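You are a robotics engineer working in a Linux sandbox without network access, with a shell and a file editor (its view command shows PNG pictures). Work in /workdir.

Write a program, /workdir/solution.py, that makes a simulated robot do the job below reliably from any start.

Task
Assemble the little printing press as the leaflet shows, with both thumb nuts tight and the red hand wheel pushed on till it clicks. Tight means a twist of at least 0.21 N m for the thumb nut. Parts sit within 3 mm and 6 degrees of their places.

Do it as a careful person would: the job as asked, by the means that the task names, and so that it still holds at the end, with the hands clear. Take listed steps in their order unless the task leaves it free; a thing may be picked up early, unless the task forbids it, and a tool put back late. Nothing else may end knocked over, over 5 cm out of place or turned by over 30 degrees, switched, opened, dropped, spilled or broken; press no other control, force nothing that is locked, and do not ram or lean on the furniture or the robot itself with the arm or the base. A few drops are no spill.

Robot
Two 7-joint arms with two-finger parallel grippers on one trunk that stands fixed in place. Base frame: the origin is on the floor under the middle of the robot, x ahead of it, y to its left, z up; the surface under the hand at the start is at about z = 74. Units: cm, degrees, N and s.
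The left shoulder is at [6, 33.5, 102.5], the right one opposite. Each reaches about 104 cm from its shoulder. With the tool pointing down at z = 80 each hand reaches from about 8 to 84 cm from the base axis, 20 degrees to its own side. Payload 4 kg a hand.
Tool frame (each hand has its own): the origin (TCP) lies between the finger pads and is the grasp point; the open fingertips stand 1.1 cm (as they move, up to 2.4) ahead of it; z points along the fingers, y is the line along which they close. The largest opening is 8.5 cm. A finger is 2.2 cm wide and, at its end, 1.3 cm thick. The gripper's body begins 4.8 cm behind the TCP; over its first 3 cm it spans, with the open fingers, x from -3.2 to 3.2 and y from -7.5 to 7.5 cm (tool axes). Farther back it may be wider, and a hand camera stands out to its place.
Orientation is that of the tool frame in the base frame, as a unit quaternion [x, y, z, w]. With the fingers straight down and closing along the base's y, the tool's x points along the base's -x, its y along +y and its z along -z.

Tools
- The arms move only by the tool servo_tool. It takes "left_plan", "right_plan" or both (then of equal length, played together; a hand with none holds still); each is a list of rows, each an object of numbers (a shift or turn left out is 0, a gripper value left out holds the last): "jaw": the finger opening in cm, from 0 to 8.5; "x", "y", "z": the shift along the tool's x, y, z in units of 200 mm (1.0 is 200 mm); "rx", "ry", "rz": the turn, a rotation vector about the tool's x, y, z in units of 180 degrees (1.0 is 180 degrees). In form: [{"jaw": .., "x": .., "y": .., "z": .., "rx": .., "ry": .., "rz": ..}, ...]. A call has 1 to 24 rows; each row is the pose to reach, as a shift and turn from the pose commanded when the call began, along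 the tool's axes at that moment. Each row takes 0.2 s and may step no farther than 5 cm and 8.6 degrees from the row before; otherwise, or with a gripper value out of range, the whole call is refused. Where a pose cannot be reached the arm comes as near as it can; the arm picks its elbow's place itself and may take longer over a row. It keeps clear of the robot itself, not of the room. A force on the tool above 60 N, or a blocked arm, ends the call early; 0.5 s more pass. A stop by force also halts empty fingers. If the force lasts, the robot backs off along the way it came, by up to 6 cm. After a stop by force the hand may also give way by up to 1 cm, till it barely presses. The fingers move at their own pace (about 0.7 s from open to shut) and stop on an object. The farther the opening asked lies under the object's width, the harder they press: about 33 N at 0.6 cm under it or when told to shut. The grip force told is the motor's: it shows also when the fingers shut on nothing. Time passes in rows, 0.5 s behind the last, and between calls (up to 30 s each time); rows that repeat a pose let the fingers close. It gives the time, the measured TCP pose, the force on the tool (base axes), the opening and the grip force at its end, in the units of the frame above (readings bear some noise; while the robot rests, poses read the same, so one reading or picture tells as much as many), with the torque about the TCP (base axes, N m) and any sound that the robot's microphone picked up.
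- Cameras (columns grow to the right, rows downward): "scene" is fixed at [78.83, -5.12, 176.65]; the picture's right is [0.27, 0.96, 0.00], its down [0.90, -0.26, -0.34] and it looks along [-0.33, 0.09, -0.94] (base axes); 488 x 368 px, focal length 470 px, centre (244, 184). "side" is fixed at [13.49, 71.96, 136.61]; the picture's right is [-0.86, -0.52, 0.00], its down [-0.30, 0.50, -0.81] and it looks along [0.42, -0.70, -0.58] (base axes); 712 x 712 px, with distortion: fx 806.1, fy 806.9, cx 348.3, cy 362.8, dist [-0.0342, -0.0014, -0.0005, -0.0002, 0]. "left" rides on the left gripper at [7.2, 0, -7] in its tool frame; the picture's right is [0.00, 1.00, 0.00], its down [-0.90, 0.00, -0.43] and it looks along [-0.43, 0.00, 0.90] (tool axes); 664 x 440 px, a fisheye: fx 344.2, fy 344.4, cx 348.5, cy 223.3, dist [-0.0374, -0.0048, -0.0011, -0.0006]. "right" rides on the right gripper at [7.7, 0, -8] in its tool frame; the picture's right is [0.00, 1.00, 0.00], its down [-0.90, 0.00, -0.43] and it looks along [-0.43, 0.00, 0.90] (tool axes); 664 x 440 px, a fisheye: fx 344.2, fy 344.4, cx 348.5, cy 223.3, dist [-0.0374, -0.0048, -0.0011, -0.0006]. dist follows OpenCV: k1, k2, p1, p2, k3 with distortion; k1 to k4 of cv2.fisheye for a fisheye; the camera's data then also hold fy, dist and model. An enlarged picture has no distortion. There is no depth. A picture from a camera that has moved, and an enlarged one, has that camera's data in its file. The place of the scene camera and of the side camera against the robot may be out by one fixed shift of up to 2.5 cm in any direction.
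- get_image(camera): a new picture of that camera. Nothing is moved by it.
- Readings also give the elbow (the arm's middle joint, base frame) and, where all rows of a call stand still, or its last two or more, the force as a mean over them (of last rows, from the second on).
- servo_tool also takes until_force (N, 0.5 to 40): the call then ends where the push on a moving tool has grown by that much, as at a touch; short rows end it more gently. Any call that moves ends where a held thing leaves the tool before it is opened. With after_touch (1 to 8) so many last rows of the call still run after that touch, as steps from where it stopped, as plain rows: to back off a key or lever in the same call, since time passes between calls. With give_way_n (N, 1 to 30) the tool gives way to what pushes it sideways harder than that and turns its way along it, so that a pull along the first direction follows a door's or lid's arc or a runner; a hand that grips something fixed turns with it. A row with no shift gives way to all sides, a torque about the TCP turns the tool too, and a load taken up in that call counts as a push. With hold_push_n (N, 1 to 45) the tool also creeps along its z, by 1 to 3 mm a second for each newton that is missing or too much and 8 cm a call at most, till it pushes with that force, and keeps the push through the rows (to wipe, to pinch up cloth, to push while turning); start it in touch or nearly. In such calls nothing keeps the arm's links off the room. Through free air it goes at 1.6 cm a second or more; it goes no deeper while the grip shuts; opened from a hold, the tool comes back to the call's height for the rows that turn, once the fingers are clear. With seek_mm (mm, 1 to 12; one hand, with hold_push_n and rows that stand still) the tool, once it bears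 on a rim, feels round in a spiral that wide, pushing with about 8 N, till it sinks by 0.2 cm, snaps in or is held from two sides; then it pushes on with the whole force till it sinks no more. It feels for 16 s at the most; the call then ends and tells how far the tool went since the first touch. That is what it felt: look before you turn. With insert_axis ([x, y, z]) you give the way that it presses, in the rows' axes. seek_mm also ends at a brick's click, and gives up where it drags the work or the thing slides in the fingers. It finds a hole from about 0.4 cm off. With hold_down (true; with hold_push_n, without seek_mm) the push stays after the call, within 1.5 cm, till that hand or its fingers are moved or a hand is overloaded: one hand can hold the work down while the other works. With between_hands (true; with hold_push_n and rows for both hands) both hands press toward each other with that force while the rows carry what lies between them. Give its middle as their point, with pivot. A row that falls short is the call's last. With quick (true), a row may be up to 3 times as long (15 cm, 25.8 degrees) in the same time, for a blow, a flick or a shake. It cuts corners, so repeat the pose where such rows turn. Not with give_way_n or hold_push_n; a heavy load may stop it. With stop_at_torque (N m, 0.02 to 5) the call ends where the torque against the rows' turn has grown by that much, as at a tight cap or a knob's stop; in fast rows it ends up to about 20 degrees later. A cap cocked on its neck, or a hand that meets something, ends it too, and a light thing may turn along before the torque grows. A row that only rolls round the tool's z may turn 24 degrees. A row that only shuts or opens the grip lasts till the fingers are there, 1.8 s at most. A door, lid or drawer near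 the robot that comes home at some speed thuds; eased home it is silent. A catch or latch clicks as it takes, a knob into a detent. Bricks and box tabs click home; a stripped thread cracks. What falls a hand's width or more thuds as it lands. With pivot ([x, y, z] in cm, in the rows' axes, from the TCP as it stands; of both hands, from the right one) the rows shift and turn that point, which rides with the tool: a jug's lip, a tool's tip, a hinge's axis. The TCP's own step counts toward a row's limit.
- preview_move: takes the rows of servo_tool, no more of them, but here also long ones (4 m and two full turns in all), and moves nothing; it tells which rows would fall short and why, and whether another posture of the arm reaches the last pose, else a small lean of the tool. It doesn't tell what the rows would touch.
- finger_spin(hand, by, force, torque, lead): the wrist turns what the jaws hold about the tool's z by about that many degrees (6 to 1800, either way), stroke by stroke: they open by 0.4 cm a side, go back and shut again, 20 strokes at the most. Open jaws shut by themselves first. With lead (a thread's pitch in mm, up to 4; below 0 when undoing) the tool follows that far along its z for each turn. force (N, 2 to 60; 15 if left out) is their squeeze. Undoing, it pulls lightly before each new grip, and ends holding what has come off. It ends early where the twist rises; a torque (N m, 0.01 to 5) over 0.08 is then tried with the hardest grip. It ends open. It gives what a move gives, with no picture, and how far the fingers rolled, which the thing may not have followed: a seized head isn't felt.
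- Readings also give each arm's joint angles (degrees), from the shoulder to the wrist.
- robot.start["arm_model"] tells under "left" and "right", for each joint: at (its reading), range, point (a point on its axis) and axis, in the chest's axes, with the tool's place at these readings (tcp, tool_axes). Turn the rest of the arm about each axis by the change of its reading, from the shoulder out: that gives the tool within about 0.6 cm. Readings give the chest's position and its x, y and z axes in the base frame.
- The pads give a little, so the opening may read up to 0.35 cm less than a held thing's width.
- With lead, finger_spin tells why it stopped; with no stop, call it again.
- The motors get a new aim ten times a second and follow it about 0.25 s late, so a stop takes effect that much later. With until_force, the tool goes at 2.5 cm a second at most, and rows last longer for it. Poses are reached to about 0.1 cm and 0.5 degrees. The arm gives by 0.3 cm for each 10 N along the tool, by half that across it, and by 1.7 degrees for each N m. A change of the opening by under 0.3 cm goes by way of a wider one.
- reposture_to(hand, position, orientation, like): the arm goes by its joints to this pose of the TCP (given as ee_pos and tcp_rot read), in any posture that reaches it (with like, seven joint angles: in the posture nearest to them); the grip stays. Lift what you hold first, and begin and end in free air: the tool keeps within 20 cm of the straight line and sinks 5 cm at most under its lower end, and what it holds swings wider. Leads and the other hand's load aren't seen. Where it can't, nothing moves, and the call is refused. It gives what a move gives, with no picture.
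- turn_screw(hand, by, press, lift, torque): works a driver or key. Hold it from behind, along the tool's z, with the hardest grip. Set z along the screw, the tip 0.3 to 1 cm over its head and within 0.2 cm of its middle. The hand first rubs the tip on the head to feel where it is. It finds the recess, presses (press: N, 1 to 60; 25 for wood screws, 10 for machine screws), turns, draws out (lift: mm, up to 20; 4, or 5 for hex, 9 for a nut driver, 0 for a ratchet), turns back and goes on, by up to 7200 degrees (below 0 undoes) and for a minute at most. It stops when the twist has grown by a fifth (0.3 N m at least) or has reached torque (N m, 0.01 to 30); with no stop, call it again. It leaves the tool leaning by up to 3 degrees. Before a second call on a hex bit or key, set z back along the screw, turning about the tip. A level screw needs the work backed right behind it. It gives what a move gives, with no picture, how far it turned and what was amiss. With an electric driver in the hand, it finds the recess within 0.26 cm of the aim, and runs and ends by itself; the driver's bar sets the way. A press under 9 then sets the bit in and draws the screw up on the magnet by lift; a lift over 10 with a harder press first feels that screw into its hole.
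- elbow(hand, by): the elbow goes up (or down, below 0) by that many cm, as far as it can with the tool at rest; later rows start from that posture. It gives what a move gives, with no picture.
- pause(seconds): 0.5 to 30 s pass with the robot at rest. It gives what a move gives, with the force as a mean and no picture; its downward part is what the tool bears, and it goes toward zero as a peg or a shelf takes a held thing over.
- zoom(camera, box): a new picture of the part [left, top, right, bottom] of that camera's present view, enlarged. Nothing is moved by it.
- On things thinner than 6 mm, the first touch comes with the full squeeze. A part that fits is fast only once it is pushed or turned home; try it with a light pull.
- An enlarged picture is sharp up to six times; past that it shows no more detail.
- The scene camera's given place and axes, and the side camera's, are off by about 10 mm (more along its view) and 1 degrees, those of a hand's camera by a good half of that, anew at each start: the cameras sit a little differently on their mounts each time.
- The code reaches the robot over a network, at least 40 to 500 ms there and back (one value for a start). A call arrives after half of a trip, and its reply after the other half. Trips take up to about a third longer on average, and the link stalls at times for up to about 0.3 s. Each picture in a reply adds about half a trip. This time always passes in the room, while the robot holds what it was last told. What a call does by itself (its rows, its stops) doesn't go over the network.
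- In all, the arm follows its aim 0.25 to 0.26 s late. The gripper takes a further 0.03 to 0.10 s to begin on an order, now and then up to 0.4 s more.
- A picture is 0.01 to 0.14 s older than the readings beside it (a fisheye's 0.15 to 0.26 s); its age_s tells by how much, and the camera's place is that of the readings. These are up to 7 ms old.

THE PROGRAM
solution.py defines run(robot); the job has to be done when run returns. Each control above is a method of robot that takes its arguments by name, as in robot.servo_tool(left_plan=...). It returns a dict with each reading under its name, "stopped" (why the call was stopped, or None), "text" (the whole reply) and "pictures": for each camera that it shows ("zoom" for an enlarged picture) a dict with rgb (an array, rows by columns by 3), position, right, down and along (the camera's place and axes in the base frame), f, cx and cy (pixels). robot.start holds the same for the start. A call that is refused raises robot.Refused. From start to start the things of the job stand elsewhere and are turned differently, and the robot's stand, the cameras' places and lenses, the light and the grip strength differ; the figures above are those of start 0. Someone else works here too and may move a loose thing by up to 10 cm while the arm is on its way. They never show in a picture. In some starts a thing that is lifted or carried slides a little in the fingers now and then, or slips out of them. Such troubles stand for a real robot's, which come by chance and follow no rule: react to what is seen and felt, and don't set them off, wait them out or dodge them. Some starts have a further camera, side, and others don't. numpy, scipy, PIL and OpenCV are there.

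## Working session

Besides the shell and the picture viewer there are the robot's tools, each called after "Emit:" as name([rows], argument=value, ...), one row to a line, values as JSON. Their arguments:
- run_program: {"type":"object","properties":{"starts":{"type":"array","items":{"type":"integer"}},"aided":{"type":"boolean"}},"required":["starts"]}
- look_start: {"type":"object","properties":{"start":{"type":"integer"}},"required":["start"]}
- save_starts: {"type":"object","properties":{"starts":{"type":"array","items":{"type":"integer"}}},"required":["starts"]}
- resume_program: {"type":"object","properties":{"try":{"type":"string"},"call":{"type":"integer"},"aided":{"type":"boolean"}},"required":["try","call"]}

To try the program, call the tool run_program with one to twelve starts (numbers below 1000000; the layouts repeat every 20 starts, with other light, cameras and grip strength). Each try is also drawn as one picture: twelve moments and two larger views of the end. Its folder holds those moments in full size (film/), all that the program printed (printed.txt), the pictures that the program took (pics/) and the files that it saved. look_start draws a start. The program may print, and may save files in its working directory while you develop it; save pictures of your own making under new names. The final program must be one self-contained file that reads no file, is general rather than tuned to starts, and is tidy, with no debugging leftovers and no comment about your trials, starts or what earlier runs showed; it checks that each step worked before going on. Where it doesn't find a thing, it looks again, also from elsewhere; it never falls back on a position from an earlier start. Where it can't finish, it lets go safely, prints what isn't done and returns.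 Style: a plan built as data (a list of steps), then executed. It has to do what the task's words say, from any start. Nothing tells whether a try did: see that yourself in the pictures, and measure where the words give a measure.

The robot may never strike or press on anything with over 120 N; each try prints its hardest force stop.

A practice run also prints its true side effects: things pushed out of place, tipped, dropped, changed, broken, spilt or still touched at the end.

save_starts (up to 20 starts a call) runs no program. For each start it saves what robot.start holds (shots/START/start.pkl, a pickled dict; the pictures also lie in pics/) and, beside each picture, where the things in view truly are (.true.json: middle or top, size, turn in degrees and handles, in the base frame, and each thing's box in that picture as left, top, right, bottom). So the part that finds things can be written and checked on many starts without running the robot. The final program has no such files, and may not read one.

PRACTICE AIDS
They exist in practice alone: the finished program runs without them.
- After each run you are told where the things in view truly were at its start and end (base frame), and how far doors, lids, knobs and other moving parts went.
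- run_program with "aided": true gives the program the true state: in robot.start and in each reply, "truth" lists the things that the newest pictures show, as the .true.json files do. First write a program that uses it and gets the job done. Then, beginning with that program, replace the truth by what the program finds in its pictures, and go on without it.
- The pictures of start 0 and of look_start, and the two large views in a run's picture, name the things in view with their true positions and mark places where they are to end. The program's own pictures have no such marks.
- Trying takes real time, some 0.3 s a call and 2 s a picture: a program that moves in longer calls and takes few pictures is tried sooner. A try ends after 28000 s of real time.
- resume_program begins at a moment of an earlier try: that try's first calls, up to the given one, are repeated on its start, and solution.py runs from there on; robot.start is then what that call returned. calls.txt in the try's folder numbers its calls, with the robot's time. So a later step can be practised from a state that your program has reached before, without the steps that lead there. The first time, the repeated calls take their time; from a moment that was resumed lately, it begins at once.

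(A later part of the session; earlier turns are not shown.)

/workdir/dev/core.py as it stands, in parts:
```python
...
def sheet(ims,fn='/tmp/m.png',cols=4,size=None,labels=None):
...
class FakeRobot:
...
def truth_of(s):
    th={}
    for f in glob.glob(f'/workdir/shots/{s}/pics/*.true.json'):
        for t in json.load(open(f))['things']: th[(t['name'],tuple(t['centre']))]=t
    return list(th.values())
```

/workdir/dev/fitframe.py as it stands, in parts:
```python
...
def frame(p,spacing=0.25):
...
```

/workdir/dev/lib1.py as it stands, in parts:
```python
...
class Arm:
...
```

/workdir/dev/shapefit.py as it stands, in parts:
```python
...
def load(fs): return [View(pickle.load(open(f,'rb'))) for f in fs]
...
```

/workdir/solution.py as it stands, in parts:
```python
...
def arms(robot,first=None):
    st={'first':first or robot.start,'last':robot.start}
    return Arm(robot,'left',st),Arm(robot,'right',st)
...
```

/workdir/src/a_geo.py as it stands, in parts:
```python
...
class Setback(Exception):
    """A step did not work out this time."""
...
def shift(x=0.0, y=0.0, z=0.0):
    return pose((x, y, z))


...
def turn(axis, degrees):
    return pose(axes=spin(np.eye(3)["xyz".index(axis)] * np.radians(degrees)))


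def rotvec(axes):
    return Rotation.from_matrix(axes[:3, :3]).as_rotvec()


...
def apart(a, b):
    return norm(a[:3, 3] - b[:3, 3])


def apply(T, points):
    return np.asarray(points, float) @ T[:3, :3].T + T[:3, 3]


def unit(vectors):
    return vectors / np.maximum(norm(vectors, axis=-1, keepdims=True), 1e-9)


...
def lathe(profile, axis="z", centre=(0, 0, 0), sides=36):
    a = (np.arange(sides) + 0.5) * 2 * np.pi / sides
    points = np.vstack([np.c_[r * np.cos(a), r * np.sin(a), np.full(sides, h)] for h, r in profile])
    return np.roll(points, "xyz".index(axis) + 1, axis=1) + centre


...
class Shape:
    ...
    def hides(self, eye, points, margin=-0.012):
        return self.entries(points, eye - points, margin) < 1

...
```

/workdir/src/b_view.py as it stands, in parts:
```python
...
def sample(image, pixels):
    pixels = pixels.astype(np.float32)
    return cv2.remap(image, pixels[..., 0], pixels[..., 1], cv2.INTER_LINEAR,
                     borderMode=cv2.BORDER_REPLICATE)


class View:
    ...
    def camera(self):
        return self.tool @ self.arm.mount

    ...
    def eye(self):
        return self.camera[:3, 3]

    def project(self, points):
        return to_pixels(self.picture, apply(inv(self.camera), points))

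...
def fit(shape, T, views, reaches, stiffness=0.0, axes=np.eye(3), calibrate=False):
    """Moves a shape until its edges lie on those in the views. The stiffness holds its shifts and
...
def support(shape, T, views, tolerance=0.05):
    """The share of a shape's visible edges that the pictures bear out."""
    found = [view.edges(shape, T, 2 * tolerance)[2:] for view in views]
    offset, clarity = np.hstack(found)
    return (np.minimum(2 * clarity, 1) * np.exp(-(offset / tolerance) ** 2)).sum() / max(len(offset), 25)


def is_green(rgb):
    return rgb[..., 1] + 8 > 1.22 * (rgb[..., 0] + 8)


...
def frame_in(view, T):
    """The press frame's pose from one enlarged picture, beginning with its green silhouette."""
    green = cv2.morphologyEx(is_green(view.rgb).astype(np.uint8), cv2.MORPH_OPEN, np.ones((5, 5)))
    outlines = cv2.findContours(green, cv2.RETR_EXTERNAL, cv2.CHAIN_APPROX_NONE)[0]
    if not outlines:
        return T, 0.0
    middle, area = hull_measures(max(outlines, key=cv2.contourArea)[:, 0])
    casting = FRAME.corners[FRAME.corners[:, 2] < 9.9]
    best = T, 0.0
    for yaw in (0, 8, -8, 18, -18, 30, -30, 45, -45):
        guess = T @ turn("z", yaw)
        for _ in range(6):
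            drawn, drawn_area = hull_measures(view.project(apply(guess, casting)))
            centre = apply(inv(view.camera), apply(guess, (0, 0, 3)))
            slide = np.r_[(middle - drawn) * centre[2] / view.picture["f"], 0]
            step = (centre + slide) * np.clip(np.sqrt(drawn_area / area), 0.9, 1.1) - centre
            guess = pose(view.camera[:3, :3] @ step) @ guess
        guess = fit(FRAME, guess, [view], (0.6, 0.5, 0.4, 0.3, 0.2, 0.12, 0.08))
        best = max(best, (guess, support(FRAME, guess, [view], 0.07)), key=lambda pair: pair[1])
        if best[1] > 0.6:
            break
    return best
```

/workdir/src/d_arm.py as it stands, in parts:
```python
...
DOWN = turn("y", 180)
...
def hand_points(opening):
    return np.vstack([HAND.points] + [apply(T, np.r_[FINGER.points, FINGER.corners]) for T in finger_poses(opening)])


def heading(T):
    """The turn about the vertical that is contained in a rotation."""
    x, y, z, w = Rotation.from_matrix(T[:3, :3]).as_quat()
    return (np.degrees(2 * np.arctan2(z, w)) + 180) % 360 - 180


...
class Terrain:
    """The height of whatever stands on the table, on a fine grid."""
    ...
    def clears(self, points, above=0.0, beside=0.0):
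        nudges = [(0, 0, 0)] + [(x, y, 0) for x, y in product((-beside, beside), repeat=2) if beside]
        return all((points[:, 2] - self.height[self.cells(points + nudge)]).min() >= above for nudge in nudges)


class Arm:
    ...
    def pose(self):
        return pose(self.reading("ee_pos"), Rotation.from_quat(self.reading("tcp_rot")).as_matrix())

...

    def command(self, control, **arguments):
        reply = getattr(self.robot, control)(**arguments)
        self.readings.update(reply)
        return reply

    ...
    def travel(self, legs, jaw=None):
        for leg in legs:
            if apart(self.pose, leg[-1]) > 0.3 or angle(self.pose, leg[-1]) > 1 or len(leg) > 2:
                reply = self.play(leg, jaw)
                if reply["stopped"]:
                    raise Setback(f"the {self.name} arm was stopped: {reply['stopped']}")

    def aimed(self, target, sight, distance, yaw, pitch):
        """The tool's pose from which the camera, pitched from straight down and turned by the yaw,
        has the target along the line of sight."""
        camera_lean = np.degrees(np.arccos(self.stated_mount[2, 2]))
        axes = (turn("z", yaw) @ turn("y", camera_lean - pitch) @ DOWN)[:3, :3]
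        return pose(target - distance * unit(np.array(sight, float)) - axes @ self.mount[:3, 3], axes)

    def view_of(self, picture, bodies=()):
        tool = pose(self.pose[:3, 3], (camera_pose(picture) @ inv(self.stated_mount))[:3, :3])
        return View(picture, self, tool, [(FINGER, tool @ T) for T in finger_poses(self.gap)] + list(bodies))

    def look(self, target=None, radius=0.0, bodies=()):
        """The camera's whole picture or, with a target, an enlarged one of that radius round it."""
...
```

```bash
cd /workdir; python - <<'E'
s=open('src/b_view.py').read()
s=s.replace('''def is_green(rgb):
    return rgb[..., 1] + 8 > 1.22 * (rgb[..., 0] + 8)
''','''def board_colour(rgb):
    """The colour of the beige board, which fills most of a picture taken from above it."""
    return np.median(rgb[(rgb[..., 0] >= rgb[..., 1]) & (rgb[..., 1] > 50)], axis=0)


def coloured(rgb, board, name):
    """Which pixels have the named colour, judged against the board's to allow for the light."""
    red, green, blue = np.moveaxis(np.log((rgb + 8) / (board + 8)), -1, 0)
    return COLOURS[name](green, green - red, blue - green)


COLOURS = {
    "green": lambda light, greener, bluer: (greener - 0.4 * bluer > 0.08) & (bluer > -0.06),
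    "yellow": lambda light, greener, bluer: (bluer < -0.24) & (greener > -0.55),
    "red": lambda light, greener, bluer: (greener < -0.4) & (bluer > -0.15),
    "black": lambda light, greener, bluer: (light < -0.5) & (bluer > 0.06) & (np.abs(greener - 0.05) < 0.12),
    "white": lambda light, greener, bluer: (light > -0.05) & (bluer > 0.085),
    "grey": lambda light, greener, bluer: (light > -0.9) & (bluer > 0.085) & (np.abs(greener - 0.07) < 0.1),
}
''')
s=s.replace('''    green = cv2.morphologyEx(is_green(view.rgb).astype(np.uint8), cv2.MORPH_OPEN, np.ones((5, 5)))
''','''    green = coloured(view.rgb, board_colour(view.rgb), "green").astype(np.uint8)
    green = cv2.morphologyEx(green, cv2.MORPH_OPEN, np.ones((7, 7)))
''')
open('src/b_view.py','w').write(s)
E
cat > /tmp/t.py <<'E'
import time
exec(open('/workdir/dev/core.py').read())
st=pickle.load(open('/workdir/shots/0/start.pkl','rb'))
for h,pat in (('right','f??_z0'),('left','g??_z0')):
    A=Arm(FakeRobot(st),h,dict(st)); V=[]
    for f in sorted(glob.glob(f'/workdir/runs/006_start0/{pat}.pkl')):
        p=pickle.load(open(f,'rb')); A.readings=p['rd']; v=A.view_of(p); V.append(v); t=time.time()
        T,s=frame_in(v,shift(48,2,74.6)); print(f[-10:],T[:3,3].round(2),np.degrees(rotvec(T)).round(2),round(s,2),round(time.time()-t,2))
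E
python /tmp/t.py
```

```text
f00_z0.pkl [50.07  0.14 75.21] [-0.29  0.31  0.48] 0.79 0.28
f01_z0.pkl [50.04  0.19 75.12] [-0.34  0.33  0.47] 0.83 0.3
f02_z0.pkl [57.18  2.77 70.81] [-0.46 -1.01 18.36] 0.21 1.95
f03_z0.pkl [50.2   0.32 75.12] [-0.11  0.47  0.49] 0.84 0.29
f04_z0.pkl [50.34  0.13 75.18] [0.24 0.28 0.5 ] 0.89 0.27
f05_z0.pkl [50.4   0.2  75.08] [0.24 0.36 0.43] 0.85 0.27
f06_z0.pkl [50.33 -0.13 75.17] [ 0.25 -0.23  0.48] 0.8 0.29
f07_z0.pkl [50.2  -0.12 74.8 ] [0.22 5.39 1.51] 0.51 1.92
f08_z0.pkl [50.2  -0.27 75.1 ] [ 0.02 -0.45  0.47] 0.81 0.2
f09_z0.pkl [50.06 -0.13 75.16] [-0.32 -0.27  0.51] 0.88 0.18
f10_z0.pkl [50.   -0.12 75.1 ] [-0.25 -0.29  0.47] 0.82 0.18
f11_z0.pkl [50.03 -0.3  74.91] [-0.25 -0.49  0.24] 0.88 0.17
f12_z0.pkl [49.86 -0.16 75.02] [-0.51 -0.21  0.35] 0.84 0.19
g00_z0.pkl [50.92  0.19 72.14] [0.18 0.2  0.71] 0.79 0.2
g01_z0.pkl [50.32 -0.48 72.11] [ 0.13 -0.24  0.67] 0.85 0.17
g02_z0.pkl [50.34 -1.77 72.65] [0.08 0.14 0.71] 0.87 0.17
g03_z0.pkl [49.37 -0.12 72.12] [-0.23  0.57  0.7 ] 0.73 0.21
g04_z0.pkl [50.08  0.7  72.19] [-0.25  0.19  0.71] 0.83 0.16
```

```bash
cd /workdir; cat > /tmp/t.py <<'E'
exec(open('/workdir/dev/core.py').read())
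ims=[]
for n in 'f02 f07 g03 g04'.split():
    p=pickle.load(open(f'/workdir/runs/006_start0/{n}_z0.pkl','rb')); rgb=cv2.GaussianBlur(p['rgb'].astype(np.float32),(0,0),.9)
    ims+=[p['rgb'][:,:,::-1],coloured(rgb,board_colour(rgb),'green').astype(np.uint8)*255]
sheet(ims,size=330,cols=4)
E
python /tmp/t.py
```

```text
(no output)
```

View /tmp/m.png

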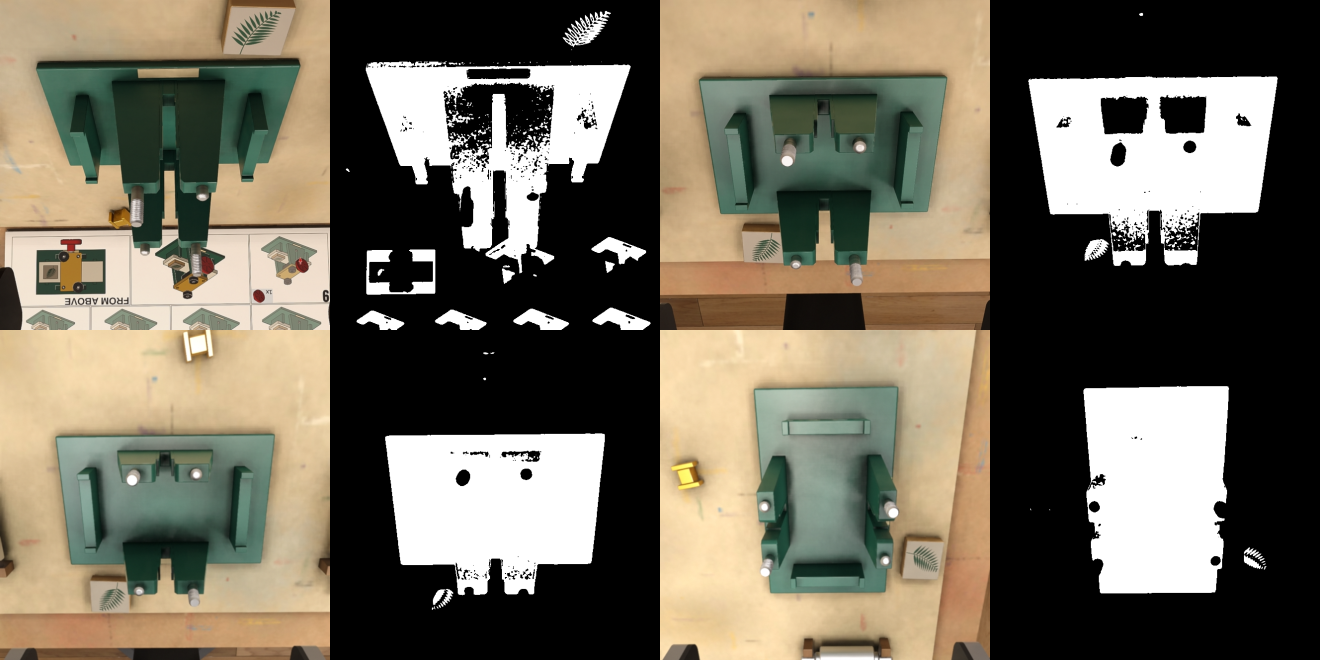

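```bash
cd /workdir; python - <<'E'
s=open('src/b_view.py').read()
s=s.replace('''(greener - 0.4 * bluer > 0.08) & (bluer > -0.06),''','''greener - 0.4 * np.abs(bluer) > 0.08,''')
s=s.replace('''        guess = fit(FRAME, guess, [view], (0.6, 0.5, 0.4, 0.3, 0.2, 0.12, 0.08))
''','''        guess = fit(FRAME, guess, [view], (0.6, 0.5, 0.4), (0, 0, 0, 3e4, 3e4, 0))
        guess = fit(FRAME, guess, [view], (0.3, 0.2, 0.12, 0.08))
''')
open('src/b_view.py','w').write(s)
E
cat > src/e_bench.py <<'E'

# --------------------------------------------------------------------------------------- the bench

BOARD_LEVEL = 74.6
CALIBRATION_VIEWS = ((-90, 52), (-90, 2), (-180, 25), (-25, 25), (-60, 45), (-135, 10))


class Bench:
    """What is known about the work on the table, and the ways of looking at it."""

    def __init__(self, robot):
        readings = dict(robot.start)
        self.robot, self.arms = robot, [Arm(robot, name, readings) for name in ("left", "right")]
        self.frame = self.leaflet = self.active = None
        self.seated = []
        self.terrain = Terrain(BOARD_LEVEL)

    @property
    def press(self):
        """The frame and the parts seated in it, as shapes with their poses."""
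        return [(FRAME, self.frame)] + [(part.shape, self.frame @ T) for part, T in self.seated]

    def remap(self):
        self.terrain = Terrain(self.frame[2, 3], self.press + ([(LEAFLET, self.leaflet)] if self.leaflet is not None else []))

    @property
    def floor(self):
        """The height above which no loose part reaches."""
        return BOARD_LEVEL + 7.5

    def way(self, arm, goal, opening=8.5, load=np.zeros((0, 3)), start=None):
        return arm.way(goal, self.terrain, np.r_[hand_points(opening), load], self.floor, start)

    def park(self, arm):
        for x, z, yaw in product((32, 40), (104, 112), (-90, -140, -40)):
            way = self.way(arm, shift(x, 46 * arm.side, z) @ turn("z", yaw * arm.side) @ DOWN)
            if way:
                return arm.travel(way[0])
        raise Setback(f"the {arm.name} arm finds no way aside")

    def use(self, arm):
        """Gives the room over the table to one arm."""
        if self.active is not arm:
            self.park(next(other for other in self.arms if other is not arm))
            self.active = arm

    def visit(self, arm, goals):
        """Takes the open hand to the first of the goals that is free and within reach."""
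        self.use(arm)
        for goal in goals:
            if self.terrain.clears(apply(goal, hand_points(8.5)), 1.5, 1.0) and arm.reaches(goal):
                way = self.way(arm, goal)
                if way:
                    arm.travel(way[0], 8.5)
                    return True
        return False

    def spot_frame(self):
        """Where the largest green thing stands, first in the pictures at hand, then in new ones."""
        def spots(view):
            green = coloured(view.rgb, board_colour(view.rgb), "green")
            return [(area, centre) for area, centre in blobs(view, green, BOARD_LEVEL + 2, 1.0) if area > 120]

        found = [spot for arm in self.arms for spot in spots(arm.view_of(arm.lens))]
        for arm, x, y in product(self.arms, (40, 55), (10, 35)):
            if not found and self.overlook(arm, x, y * arm.side):
                found = spots(arm.look())
        if not found:
            raise Setback("the press frame is not to be seen")
        self.frame = shift(*max(found, key=lambda spot: spot[0])[1][:2], BOARD_LEVEL)
        self.remap()

    def overlook(self, arm, x, y):
        target = np.array([x, y, BOARD_LEVEL])
        return self.visit(arm, (arm.aimed(target, -UP, height, yaw * arm.side, 13)
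                                for height in (43, 37, 31) for yaw in (0, -15, 15, -30, 180)))

    def calibrate(self, arm):
        """Finds where the arm's camera really sits, from views of the frame from several sides."""
        views, seen = [], []
        for yaw, pitch in CALIBRATION_VIEWS:
            yaw *= arm.side
            centre = apply(self.frame, (0, 0, 3))
            sight = apply(turn("z", yaw) @ turn("y", -pitch), -UP)
            if not self.visit(arm, (arm.aimed(centre, sight, distance, yaw, pitch + 7) for distance in (29, 34))):
                continue
            view = arm.look(centre, 13.5 if views else 16)
            T, score = frame_in(view, self.frame)
            if score > 0.55:
                views.append(view)
                seen.append(T)
                self.frame = shift(*T[:2, 3], BOARD_LEVEL) @ turn("z", heading(T))
            if len(views) < 4:
                continue
            equations = np.vstack([np.c_[np.eye(3), -view.camera[:3, :3]] for view in views])
            solution = np.linalg.lstsq(equations, np.hstack([T[:3, 3] for T in seen]), rcond=None)[0]
            arm.mount = arm.stated_mount @ pose(solution[3:])
            T = fit(FRAME, pose(solution[:3], self.frame[:3, :3]), views,
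                    (0.5, 0.4, 0.3, 0.2, 0.12, 0.08, 0.06), calibrate=True)
            print(arm.name, T[:3, 3].round(3), np.degrees(rotvec(T)).round(2), (inv(arm.stated_mount) @ arm.mount)[:3, 3].round(2),
                  [round(support(FRAME, T, [view]), 2) for view in views])
            if min(support(FRAME, T, [view]) for view in views) > 0.5:
                arm.board = np.median([board_colour(view.rgb) for view in views], axis=0)
                self.frame = T
                return self.remap()
            arm.mount = arm.stated_mount
        raise Setback(f"the {arm.name} camera could not be calibrated")

    def close_views(self, arm, target, radius, bodies=()):
        """Two enlarged pictures of a place from different sides, and a whole picture of its surroundings."""
        rim = target + lathe([(0, min(radius, 3.0))], sides=8)
        sights = [apply(turn("z", yaw) @ turn("y", lean), -UP) for lean in (18, 30) for yaw in range(0, 360, 45)]
        hidden = [FRAME.hides(apply(inv(self.frame), target - 25 * sight), apply(inv(self.frame), rim)).sum()
                  for sight in sights]
        views, whole = [], None
        for _ in range(2):
            goals = []
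            for (sight, loss), farther, swing in product(zip(sights, hidden), (0, 6, 14), (0, 45, -45, 90, -90, 180)):
                if all(sight @ unit(target - view.eye) < np.cos(np.radians(30)) for view in views):
                    yaw = heading(arm.pose @ DOWN) + swing
                    ahead = np.degrees(np.arcsin(apply(turn("z", -yaw), sight)[0]))
                    goal = arm.aimed(target, sight, 20 + radius * 0.7 + farther, yaw, np.clip(ahead + 8, 8, 35))
                    cost = 3 * loss + farther + abs(swing) / 20 + 0.1 * apart(goal, arm.pose) + 40 * (1 + sight[2])
                    goals.append((cost, goal))
            if not self.visit(arm, (goal for _, goal in sorted(goals, key=lambda pair: pair[0]))):
                raise Setback(f"the {arm.name} arm cannot look there")
            views.append(arm.look(target, radius + 2.5, bodies))
            whole = whole or arm.look()
        return views, whole

E
cat >> src/b_view.py <<'E'

def ground_grid(level, cell=0.25):
    x, y = np.mgrid[10:100:cell, -75:75:cell]
    return np.dstack([x, y, np.full_like(x, level)])


def blobs(view, mask, level, closing=0.0, cell=0.25):
    """The area and middle of each patch of a mask, laid onto a level plane."""
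    grid = ground_grid(level, cell)
    pixels = view.project(grid)
    near = norm(grid[..., :2] - view.eye[:2], axis=2) < 1.3 * (view.eye[2] - level)
    laid = (sample(mask.astype(np.float32), pixels) > 0.5) & near & ((pixels > 0) & (pixels < view.size)).all(2)
    size = 1 + 2 * round(closing / cell / 2)
    laid = cv2.morphologyEx(laid.astype(np.uint8), cv2.MORPH_CLOSE, np.ones((size, size)))
    _, _, stats, middles = cv2.connectedComponentsWithStats(laid)
    return [(area * cell ** 2, grid[0, 0] + np.r_[middle[::-1] * cell, 0])
            for area, middle in zip(stats[1:, cv2.CC_STAT_AREA], middles[1:])]

E
python - <<'E'
s=open('/workdir/src/d_arm.py').read()
s=s.replace('''    def command(self, control''','''    def reaches(self, goal):
        """A quick test of the wrist's distance from the shoulder."""
        wrist = apply(goal @ inv(self.home), self.pivots[5])
        upper, lower = norm(self.pivots[3] - self.pivots[1]), norm(self.pivots[5] - self.pivots[3])
        return 0.34 < norm(wrist - self.pivots[1]) / (upper + lower) < 0.99

    def command(self, control''')
open('/workdir/src/d_arm.py','w').write(s)
E
cat > dev/hook.py <<'E'

# ---- development harness
import pickle as _pk, traceback as _tb, time as _tm, glob as _gl, json as _js
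class _Log:
    def __init__(s, robot, replay=None):
        s.r, s.Refused, s.start, s.log, s.n, s.replay = robot, robot.Refused, robot.start, [], 0, []
        if replay:
            folder, count = replay
            start, log = _pk.load(open(folder + '/log.pkl', 'rb'))
            s.start, s.replay, s.folder = start, log[:count], folder
    def __getattr__(s, name):
        def call(**kw):
            s.n += 1
            if s.n <= len(s.replay):
                n0, k0, r = s.replay[s.n - 1]
                assert n0 == name, (s.n, n0, name)
                s.log.append((name, kw, r))
                return dict(r, pictures={c: dict(p, rgb=cv2.imdecode(p['rgb'], 1)) for c, p in r['pictures'].items()})
            r = getattr(s.r, name)(**kw)
            s.log.append((name, kw, dict(r, pictures={c: dict(p, rgb=cv2.imencode('.png', p['rgb'])[1]) for c, p in r['pictures'].items()})))
            return r
        return call
_run = run
def run(robot):
    global LOG
    LOG = _Log(robot, REPLAY)
    t0 = _tm.time()
    try: _run(LOG)
    except Exception: print(_tb.format_exc())
    finally:
        print('calls', LOG.n, 'real', round(_tm.time() - t0), 'cpu', round(_tm.process_time()))
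        _pk.dump((LOG.start, LOG.log), open('log.pkl', 'wb'))
E
cat > dev/build.sh <<'E'
#!/bin/bash
# build.sh [extra.py] ; REPLAY="('folder',n)" optional; CLEAN=1 for the bare program
cd /workdir
if [ -n "$CLEAN" ]; then cat src/[a-z]_*.py > solution.py; exit; fi
{ cat src/[a-z]_*.py; [ -n "$1" ] && cat $1; echo "REPLAY=${REPLAY:-None}"; cat dev/hook.py; } > solution.py
E
chmod +x dev/build.sh
cat > dev/collect.py <<'E'
def run(robot):
    B=Bench(robot); out={'survey':[],'close':[]}
    def pack(v): return dict(pic=v.picture,hand=v.arm.name,tool=v.tool)
    import pickle
    try:
        B.spot_frame(); print('spot',B.frame[:3,3])
        rng=np.random.default_rng(0)
        truth={(t['name'],tuple(t['centre'])):t for t in robot.start['truth']}
        for arm in B.arms:
            B.calibrate(arm); print(arm.board, arm.readings['t'])
            B.leaflet=shift(B.frame[0,3]+21.4,B.frame[1,3],74); B.remap()
            for y in (10,32):
                if B.overlook(arm,B.frame[0,3]+1,B.frame[1,3]+y*arm.side): out['survey'].append(pack(arm.look()))
                else: print('no overlook',arm.name,y)
            for t in truth.values():
                c=np.array(t['centre']); nm=t['name'].split()[-1]
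                if nm in('frame','board','leaflet') or (c[1]-B.frame[1,3])*arm.side<0: continue
                rad=np.hypot(*sorted(t['size'])[1:])/2; hint=c+np.r_[rng.normal(0,.4,2),0]
                try: views,whole=B.close_views(arm,hint,rad)
                except Setback as e: print(t['name'],c,e); continue
                out['close'].append(dict(truth=t,hint=hint,views=[pack(v) for v in views],whole=pack(whole)))
                print(t['name'],c,arm.readings['t'],arm.joints)
    finally:
        out.update(frame=B.frame,truth=list(truth.values()),mount={a.name:a.mount for a in B.arms},board={a.name:getattr(a,'board',None) for a in B.arms},start=robot.start)
        pickle.dump(out,open('data.pkl','wb'))
E
cat > /tmp/t.py <<'E'
import time
exec(open('/workdir/dev/core.py').read())
for s in range(20):
    st=pickle.load(open(f'/workdir/shots/{s}/start.pkl','rb')); B=Bench(FakeRobot(st)); t=time.time(); B.spot_frame()
    F=[t for t in truth_of(s) if 'frame' in t['name']][0]; print(s,(B.frame[:2,3]-F['centre'][:2]).round(1),round(time.time()-t,1))
A=B.arms[0]; print(A.pivots, A.home, A.low, A.high)
E
python /tmp/t.py; dev/build.sh dev/collect.py
```

```text
0 [0.3 0.6] 0.5
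1 [-0.  -0.4] 0.4
2 [0.6 0.2] 0.4
3 [ 0.5 -2.9] 0.4
4 [-0.3  0.1] 0.4
5 [ 2.4 12.2] 0.4
6 [-0.3 -0.5] 0.4
7 [-0.7 -0.6] 0.3
8 [-1.1 -1.3] 0.4
9 [-1.5 -2.6] 0.4
10 [-0.4  0.3] 0.4
11 [-0.8 -1.1] 0.4
12 [ 0.5 -0.1] 0.4
13 [33.   6.1] 0.4
14 [ 2.1 -9.4] 0.4
15 [30.1 -9.3] 0.5
16 [-0.7 -0.1] 0.5
17 [ 0.7 -1.8] 0.5
18 [-0.7 -0.8] 0.4
19 [ 0.1 -0.7] 0.5
[[  5.9968    32.9924    89.63    ]
 [  5.916588  33.522368 102.47    ]
 [ 16.945652  35.86678  120.24    ]
 [ 27.745156  37.1111   138.27    ]
 [ 43.440516  23.717376 135.25    ]
 [ 51.583144  17.150632 133.58    ]
 [ 51.573152  17.130628 116.84    ]] [[-9.99999835e-01 -6.99999975e-04  0.00000000e+00  5.15731520e+01]
 [-6.99999975e-04  9.99999835e-01  0.00000000e+00  1.71306280e+01]
 [ 0.00000000e+00  0.00000000e+00 -1.00000000e+00  1.02630000e+02]
 [ 0.00000000e+00  0.00000000e+00  0.00000000e+00  1.00000000e+00]] [-175. -126. -175.    2. -175. -117. -175.] [175. 126. 175. 145. 175. 117. 175.]
```

```bash
cd /workdir; cat > /tmp/t.py <<'E'
exec(open('/workdir/dev/core.py').read())
ims=[]
for s in (13,15,5,14):
    st=pickle.load(open(f'/workdir/shots/{s}/start.pkl','rb'))
    for h in ('left','right'):
        p=st['pictures'][h]; rgb=cv2.GaussianBlur(p['rgb'].astype(np.float32),(0,0),.9); print(board_colour(rgb))
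        ims+=[p['rgb'][:,:,::-1],coloured(rgb,board_colour(rgb),'green').astype(np.uint8)*255]
sheet(ims,size=420,cols=4)
E
python /tmp/t.py
```

```text
[226.47523 186.22923 140.71051]
[215.16902 186.38115 146.42934]
[163.4314  134.26895 104.87744]
[206.65965 169.06636 136.73656]
[205.25304 175.67874 154.9819 ]
[197.78217 179.26163 152.67947]
[174.81296 140.96965 111.79045]
[187.20941 153.75108 125.68867]
```

View /tmp/m.png

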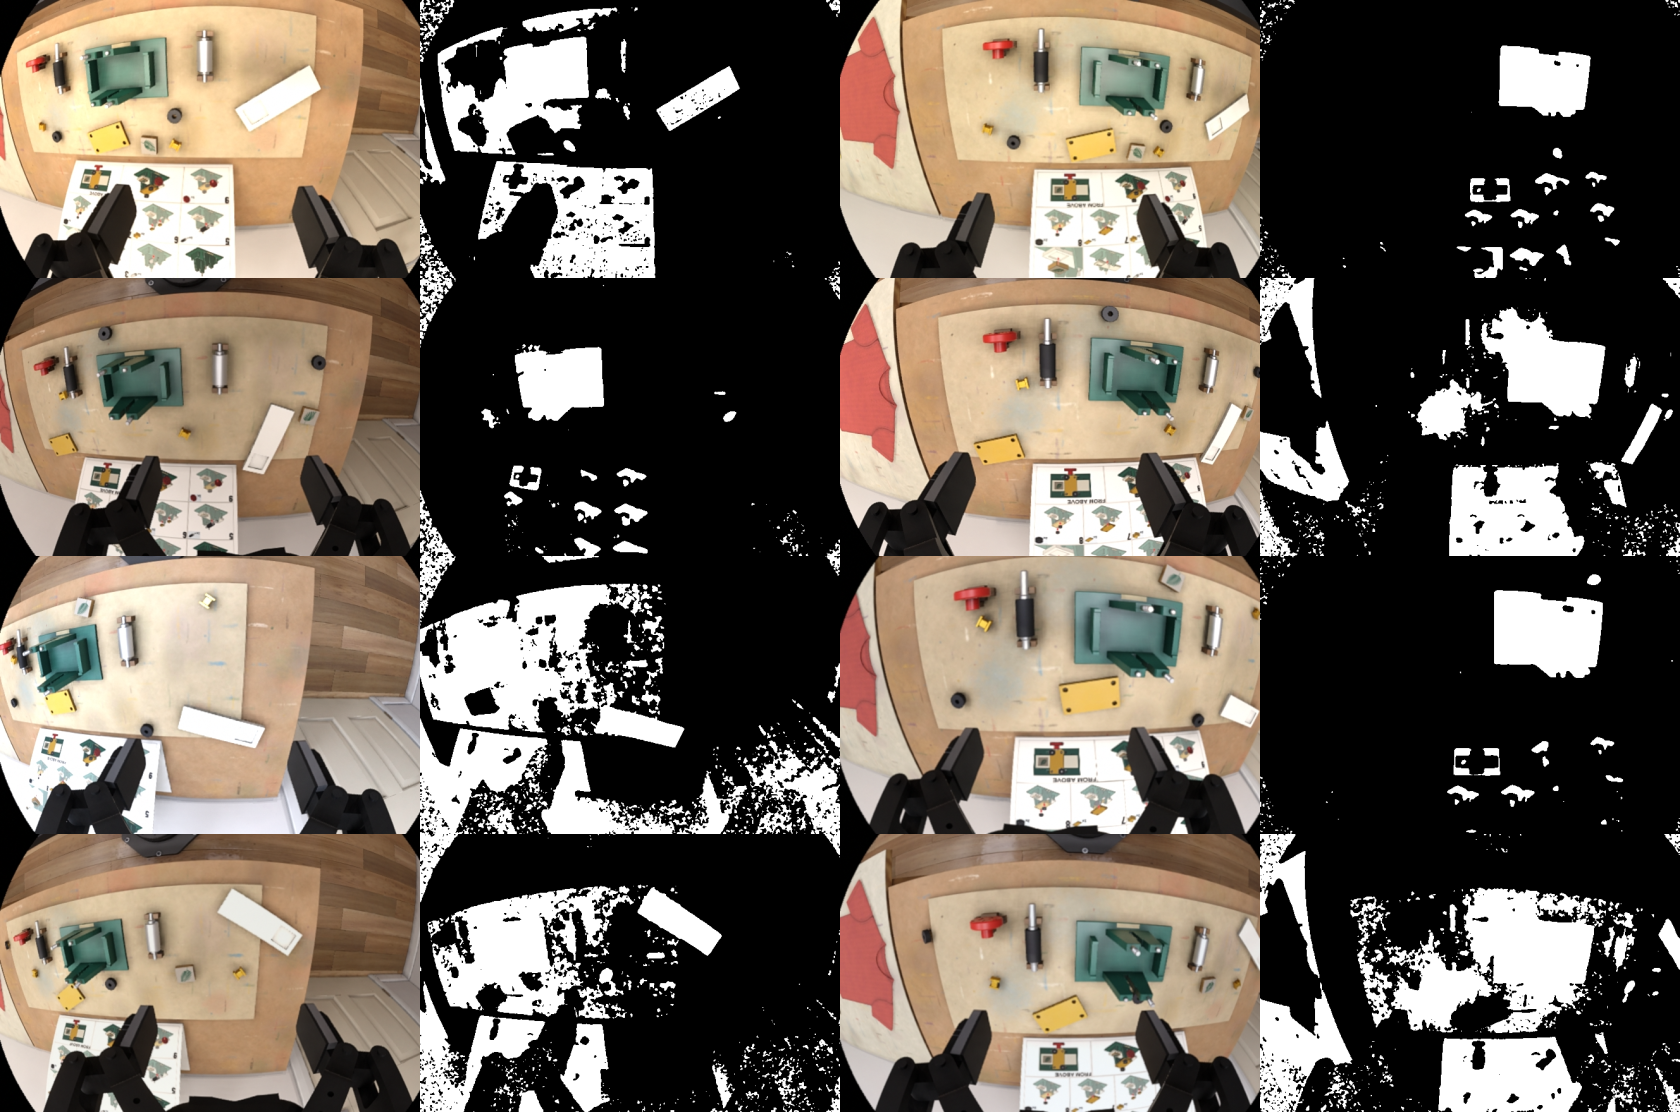

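```bash
cd /workdir; python - <<'E'
s=open('src/b_view.py').read()
a=s.index('def board_colour'); b=s.index('def coloured')
s=s[:a]+'''def is_deep_green(rgb):
    return (rgb[..., 1] + 8 > 1.13 * (rgb[..., 0] + 8)) & (rgb[..., 1] > 25)


def board_colour(view, frame):
    """The colour of the beige board round the press frame."""
    around = box(np.arange(-8, 16, 0.5), np.arange(-15, 15.1, 0.5), [0])
    around = around[(np.abs(around[:, 0]) > 7) | (np.abs(around[:, 1]) > 10.5)]
    colours = sample(view.rgb, view.project(apply(frame, around))[None])[0]
    return np.median(colours[~is_deep_green(colours)], axis=0)


'''+s[b:]
s=s.replace('board_colour(view.rgb), "green")','board_colour(view, T), "green")')
open('src/b_view.py','w').write(s)
s=open('src/e_bench.py').read()
s=s.replace('''            green = coloured(view.rgb, board_colour(view.rgb), "green")
            return [(area, centre) for area, centre in blobs(view, green, BOARD_LEVEL + 2, 1.0) if area > 120]
''','''            return [blob for blob in blobs(view, is_deep_green(view.rgb), BOARD_LEVEL + 2, 1.0) if blob[0] > 120]
''').replace('board_colour(view.rgb) for','board_colour(view, T) for')
s=s.replace('''shift(*max(found, key=lambda spot: spot[0])[1][:2], BOARD_LEVEL)''','''shift(*np.median([middle[:2] for _, middle in found], axis=0), BOARD_LEVEL)''')
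open('src/e_bench.py','w').write(s)
E
cat > /tmp/t.py <<'E'
import time
exec(open('/workdir/dev/core.py').read())
for s in range(20):
    st=pickle.load(open(f'/workdir/shots/{s}/start.pkl','rb')); B=Bench(FakeRobot(st)); t=time.time(); B.spot_frame()
    F=[t for t in truth_of(s) if 'frame' in t['name']][0]; print(s,(B.frame[:2,3]-F['centre'][:2]).round(1),[[round(a) for a,m in blobs(v,is_deep_green(v.rgb),76.6,1) if a>15] for v in [a.view_of(a.lens) for a in B.arms]])
E
python /tmp/t.py; dev/build.sh dev/collect.py
```

```text
0 [0.8 0.4] [[163], [235]]
1 [ 0.7 -0.1] [[216, 16, 16, 24], [210]]
2 [ 0.6 -0.5] [[210], [206]]
3 [ 0.1 -0.3] [[216], [225, 16]]
4 [0.  0.5] [[203], [214]]
5 [-0.1 -0.4] [[245], [210]]
6 [-0.  -0.4] [[235, 15, 23], [215]]
7 [-0.6  0.3] [[199, 28], [210, 15]]
8 [-0.3  0.1] [[242], [220]]
9 [0.4 0. ] [[212], [237]]
10 [ 0.1 -0. ] [[226], [219]]
11 [-0.1 -0.6] [[241], [210]]
12 [0.8 0.4] [[215], [228]]
13 [1.  0.7] [[197], [160]]
14 [0.5 0.6] [[228], [233]]
15 [0.  0.5] [[211], [233]]
16 [-0.4  0.7] [[198], [228]]
17 [0.5 0.3] [[214], [213, 20]]
18 [0.5 0.1] [[213], [235]]
19 [1.3 0.3] [[154, 36], [181]]
```

```bash
cd /workdir; sed -i 's/if blob\[0\] > 120/if blob[0] > 90/' src/e_bench.py; dev/build.sh dev/collect.py
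```

```text
(no output)
```

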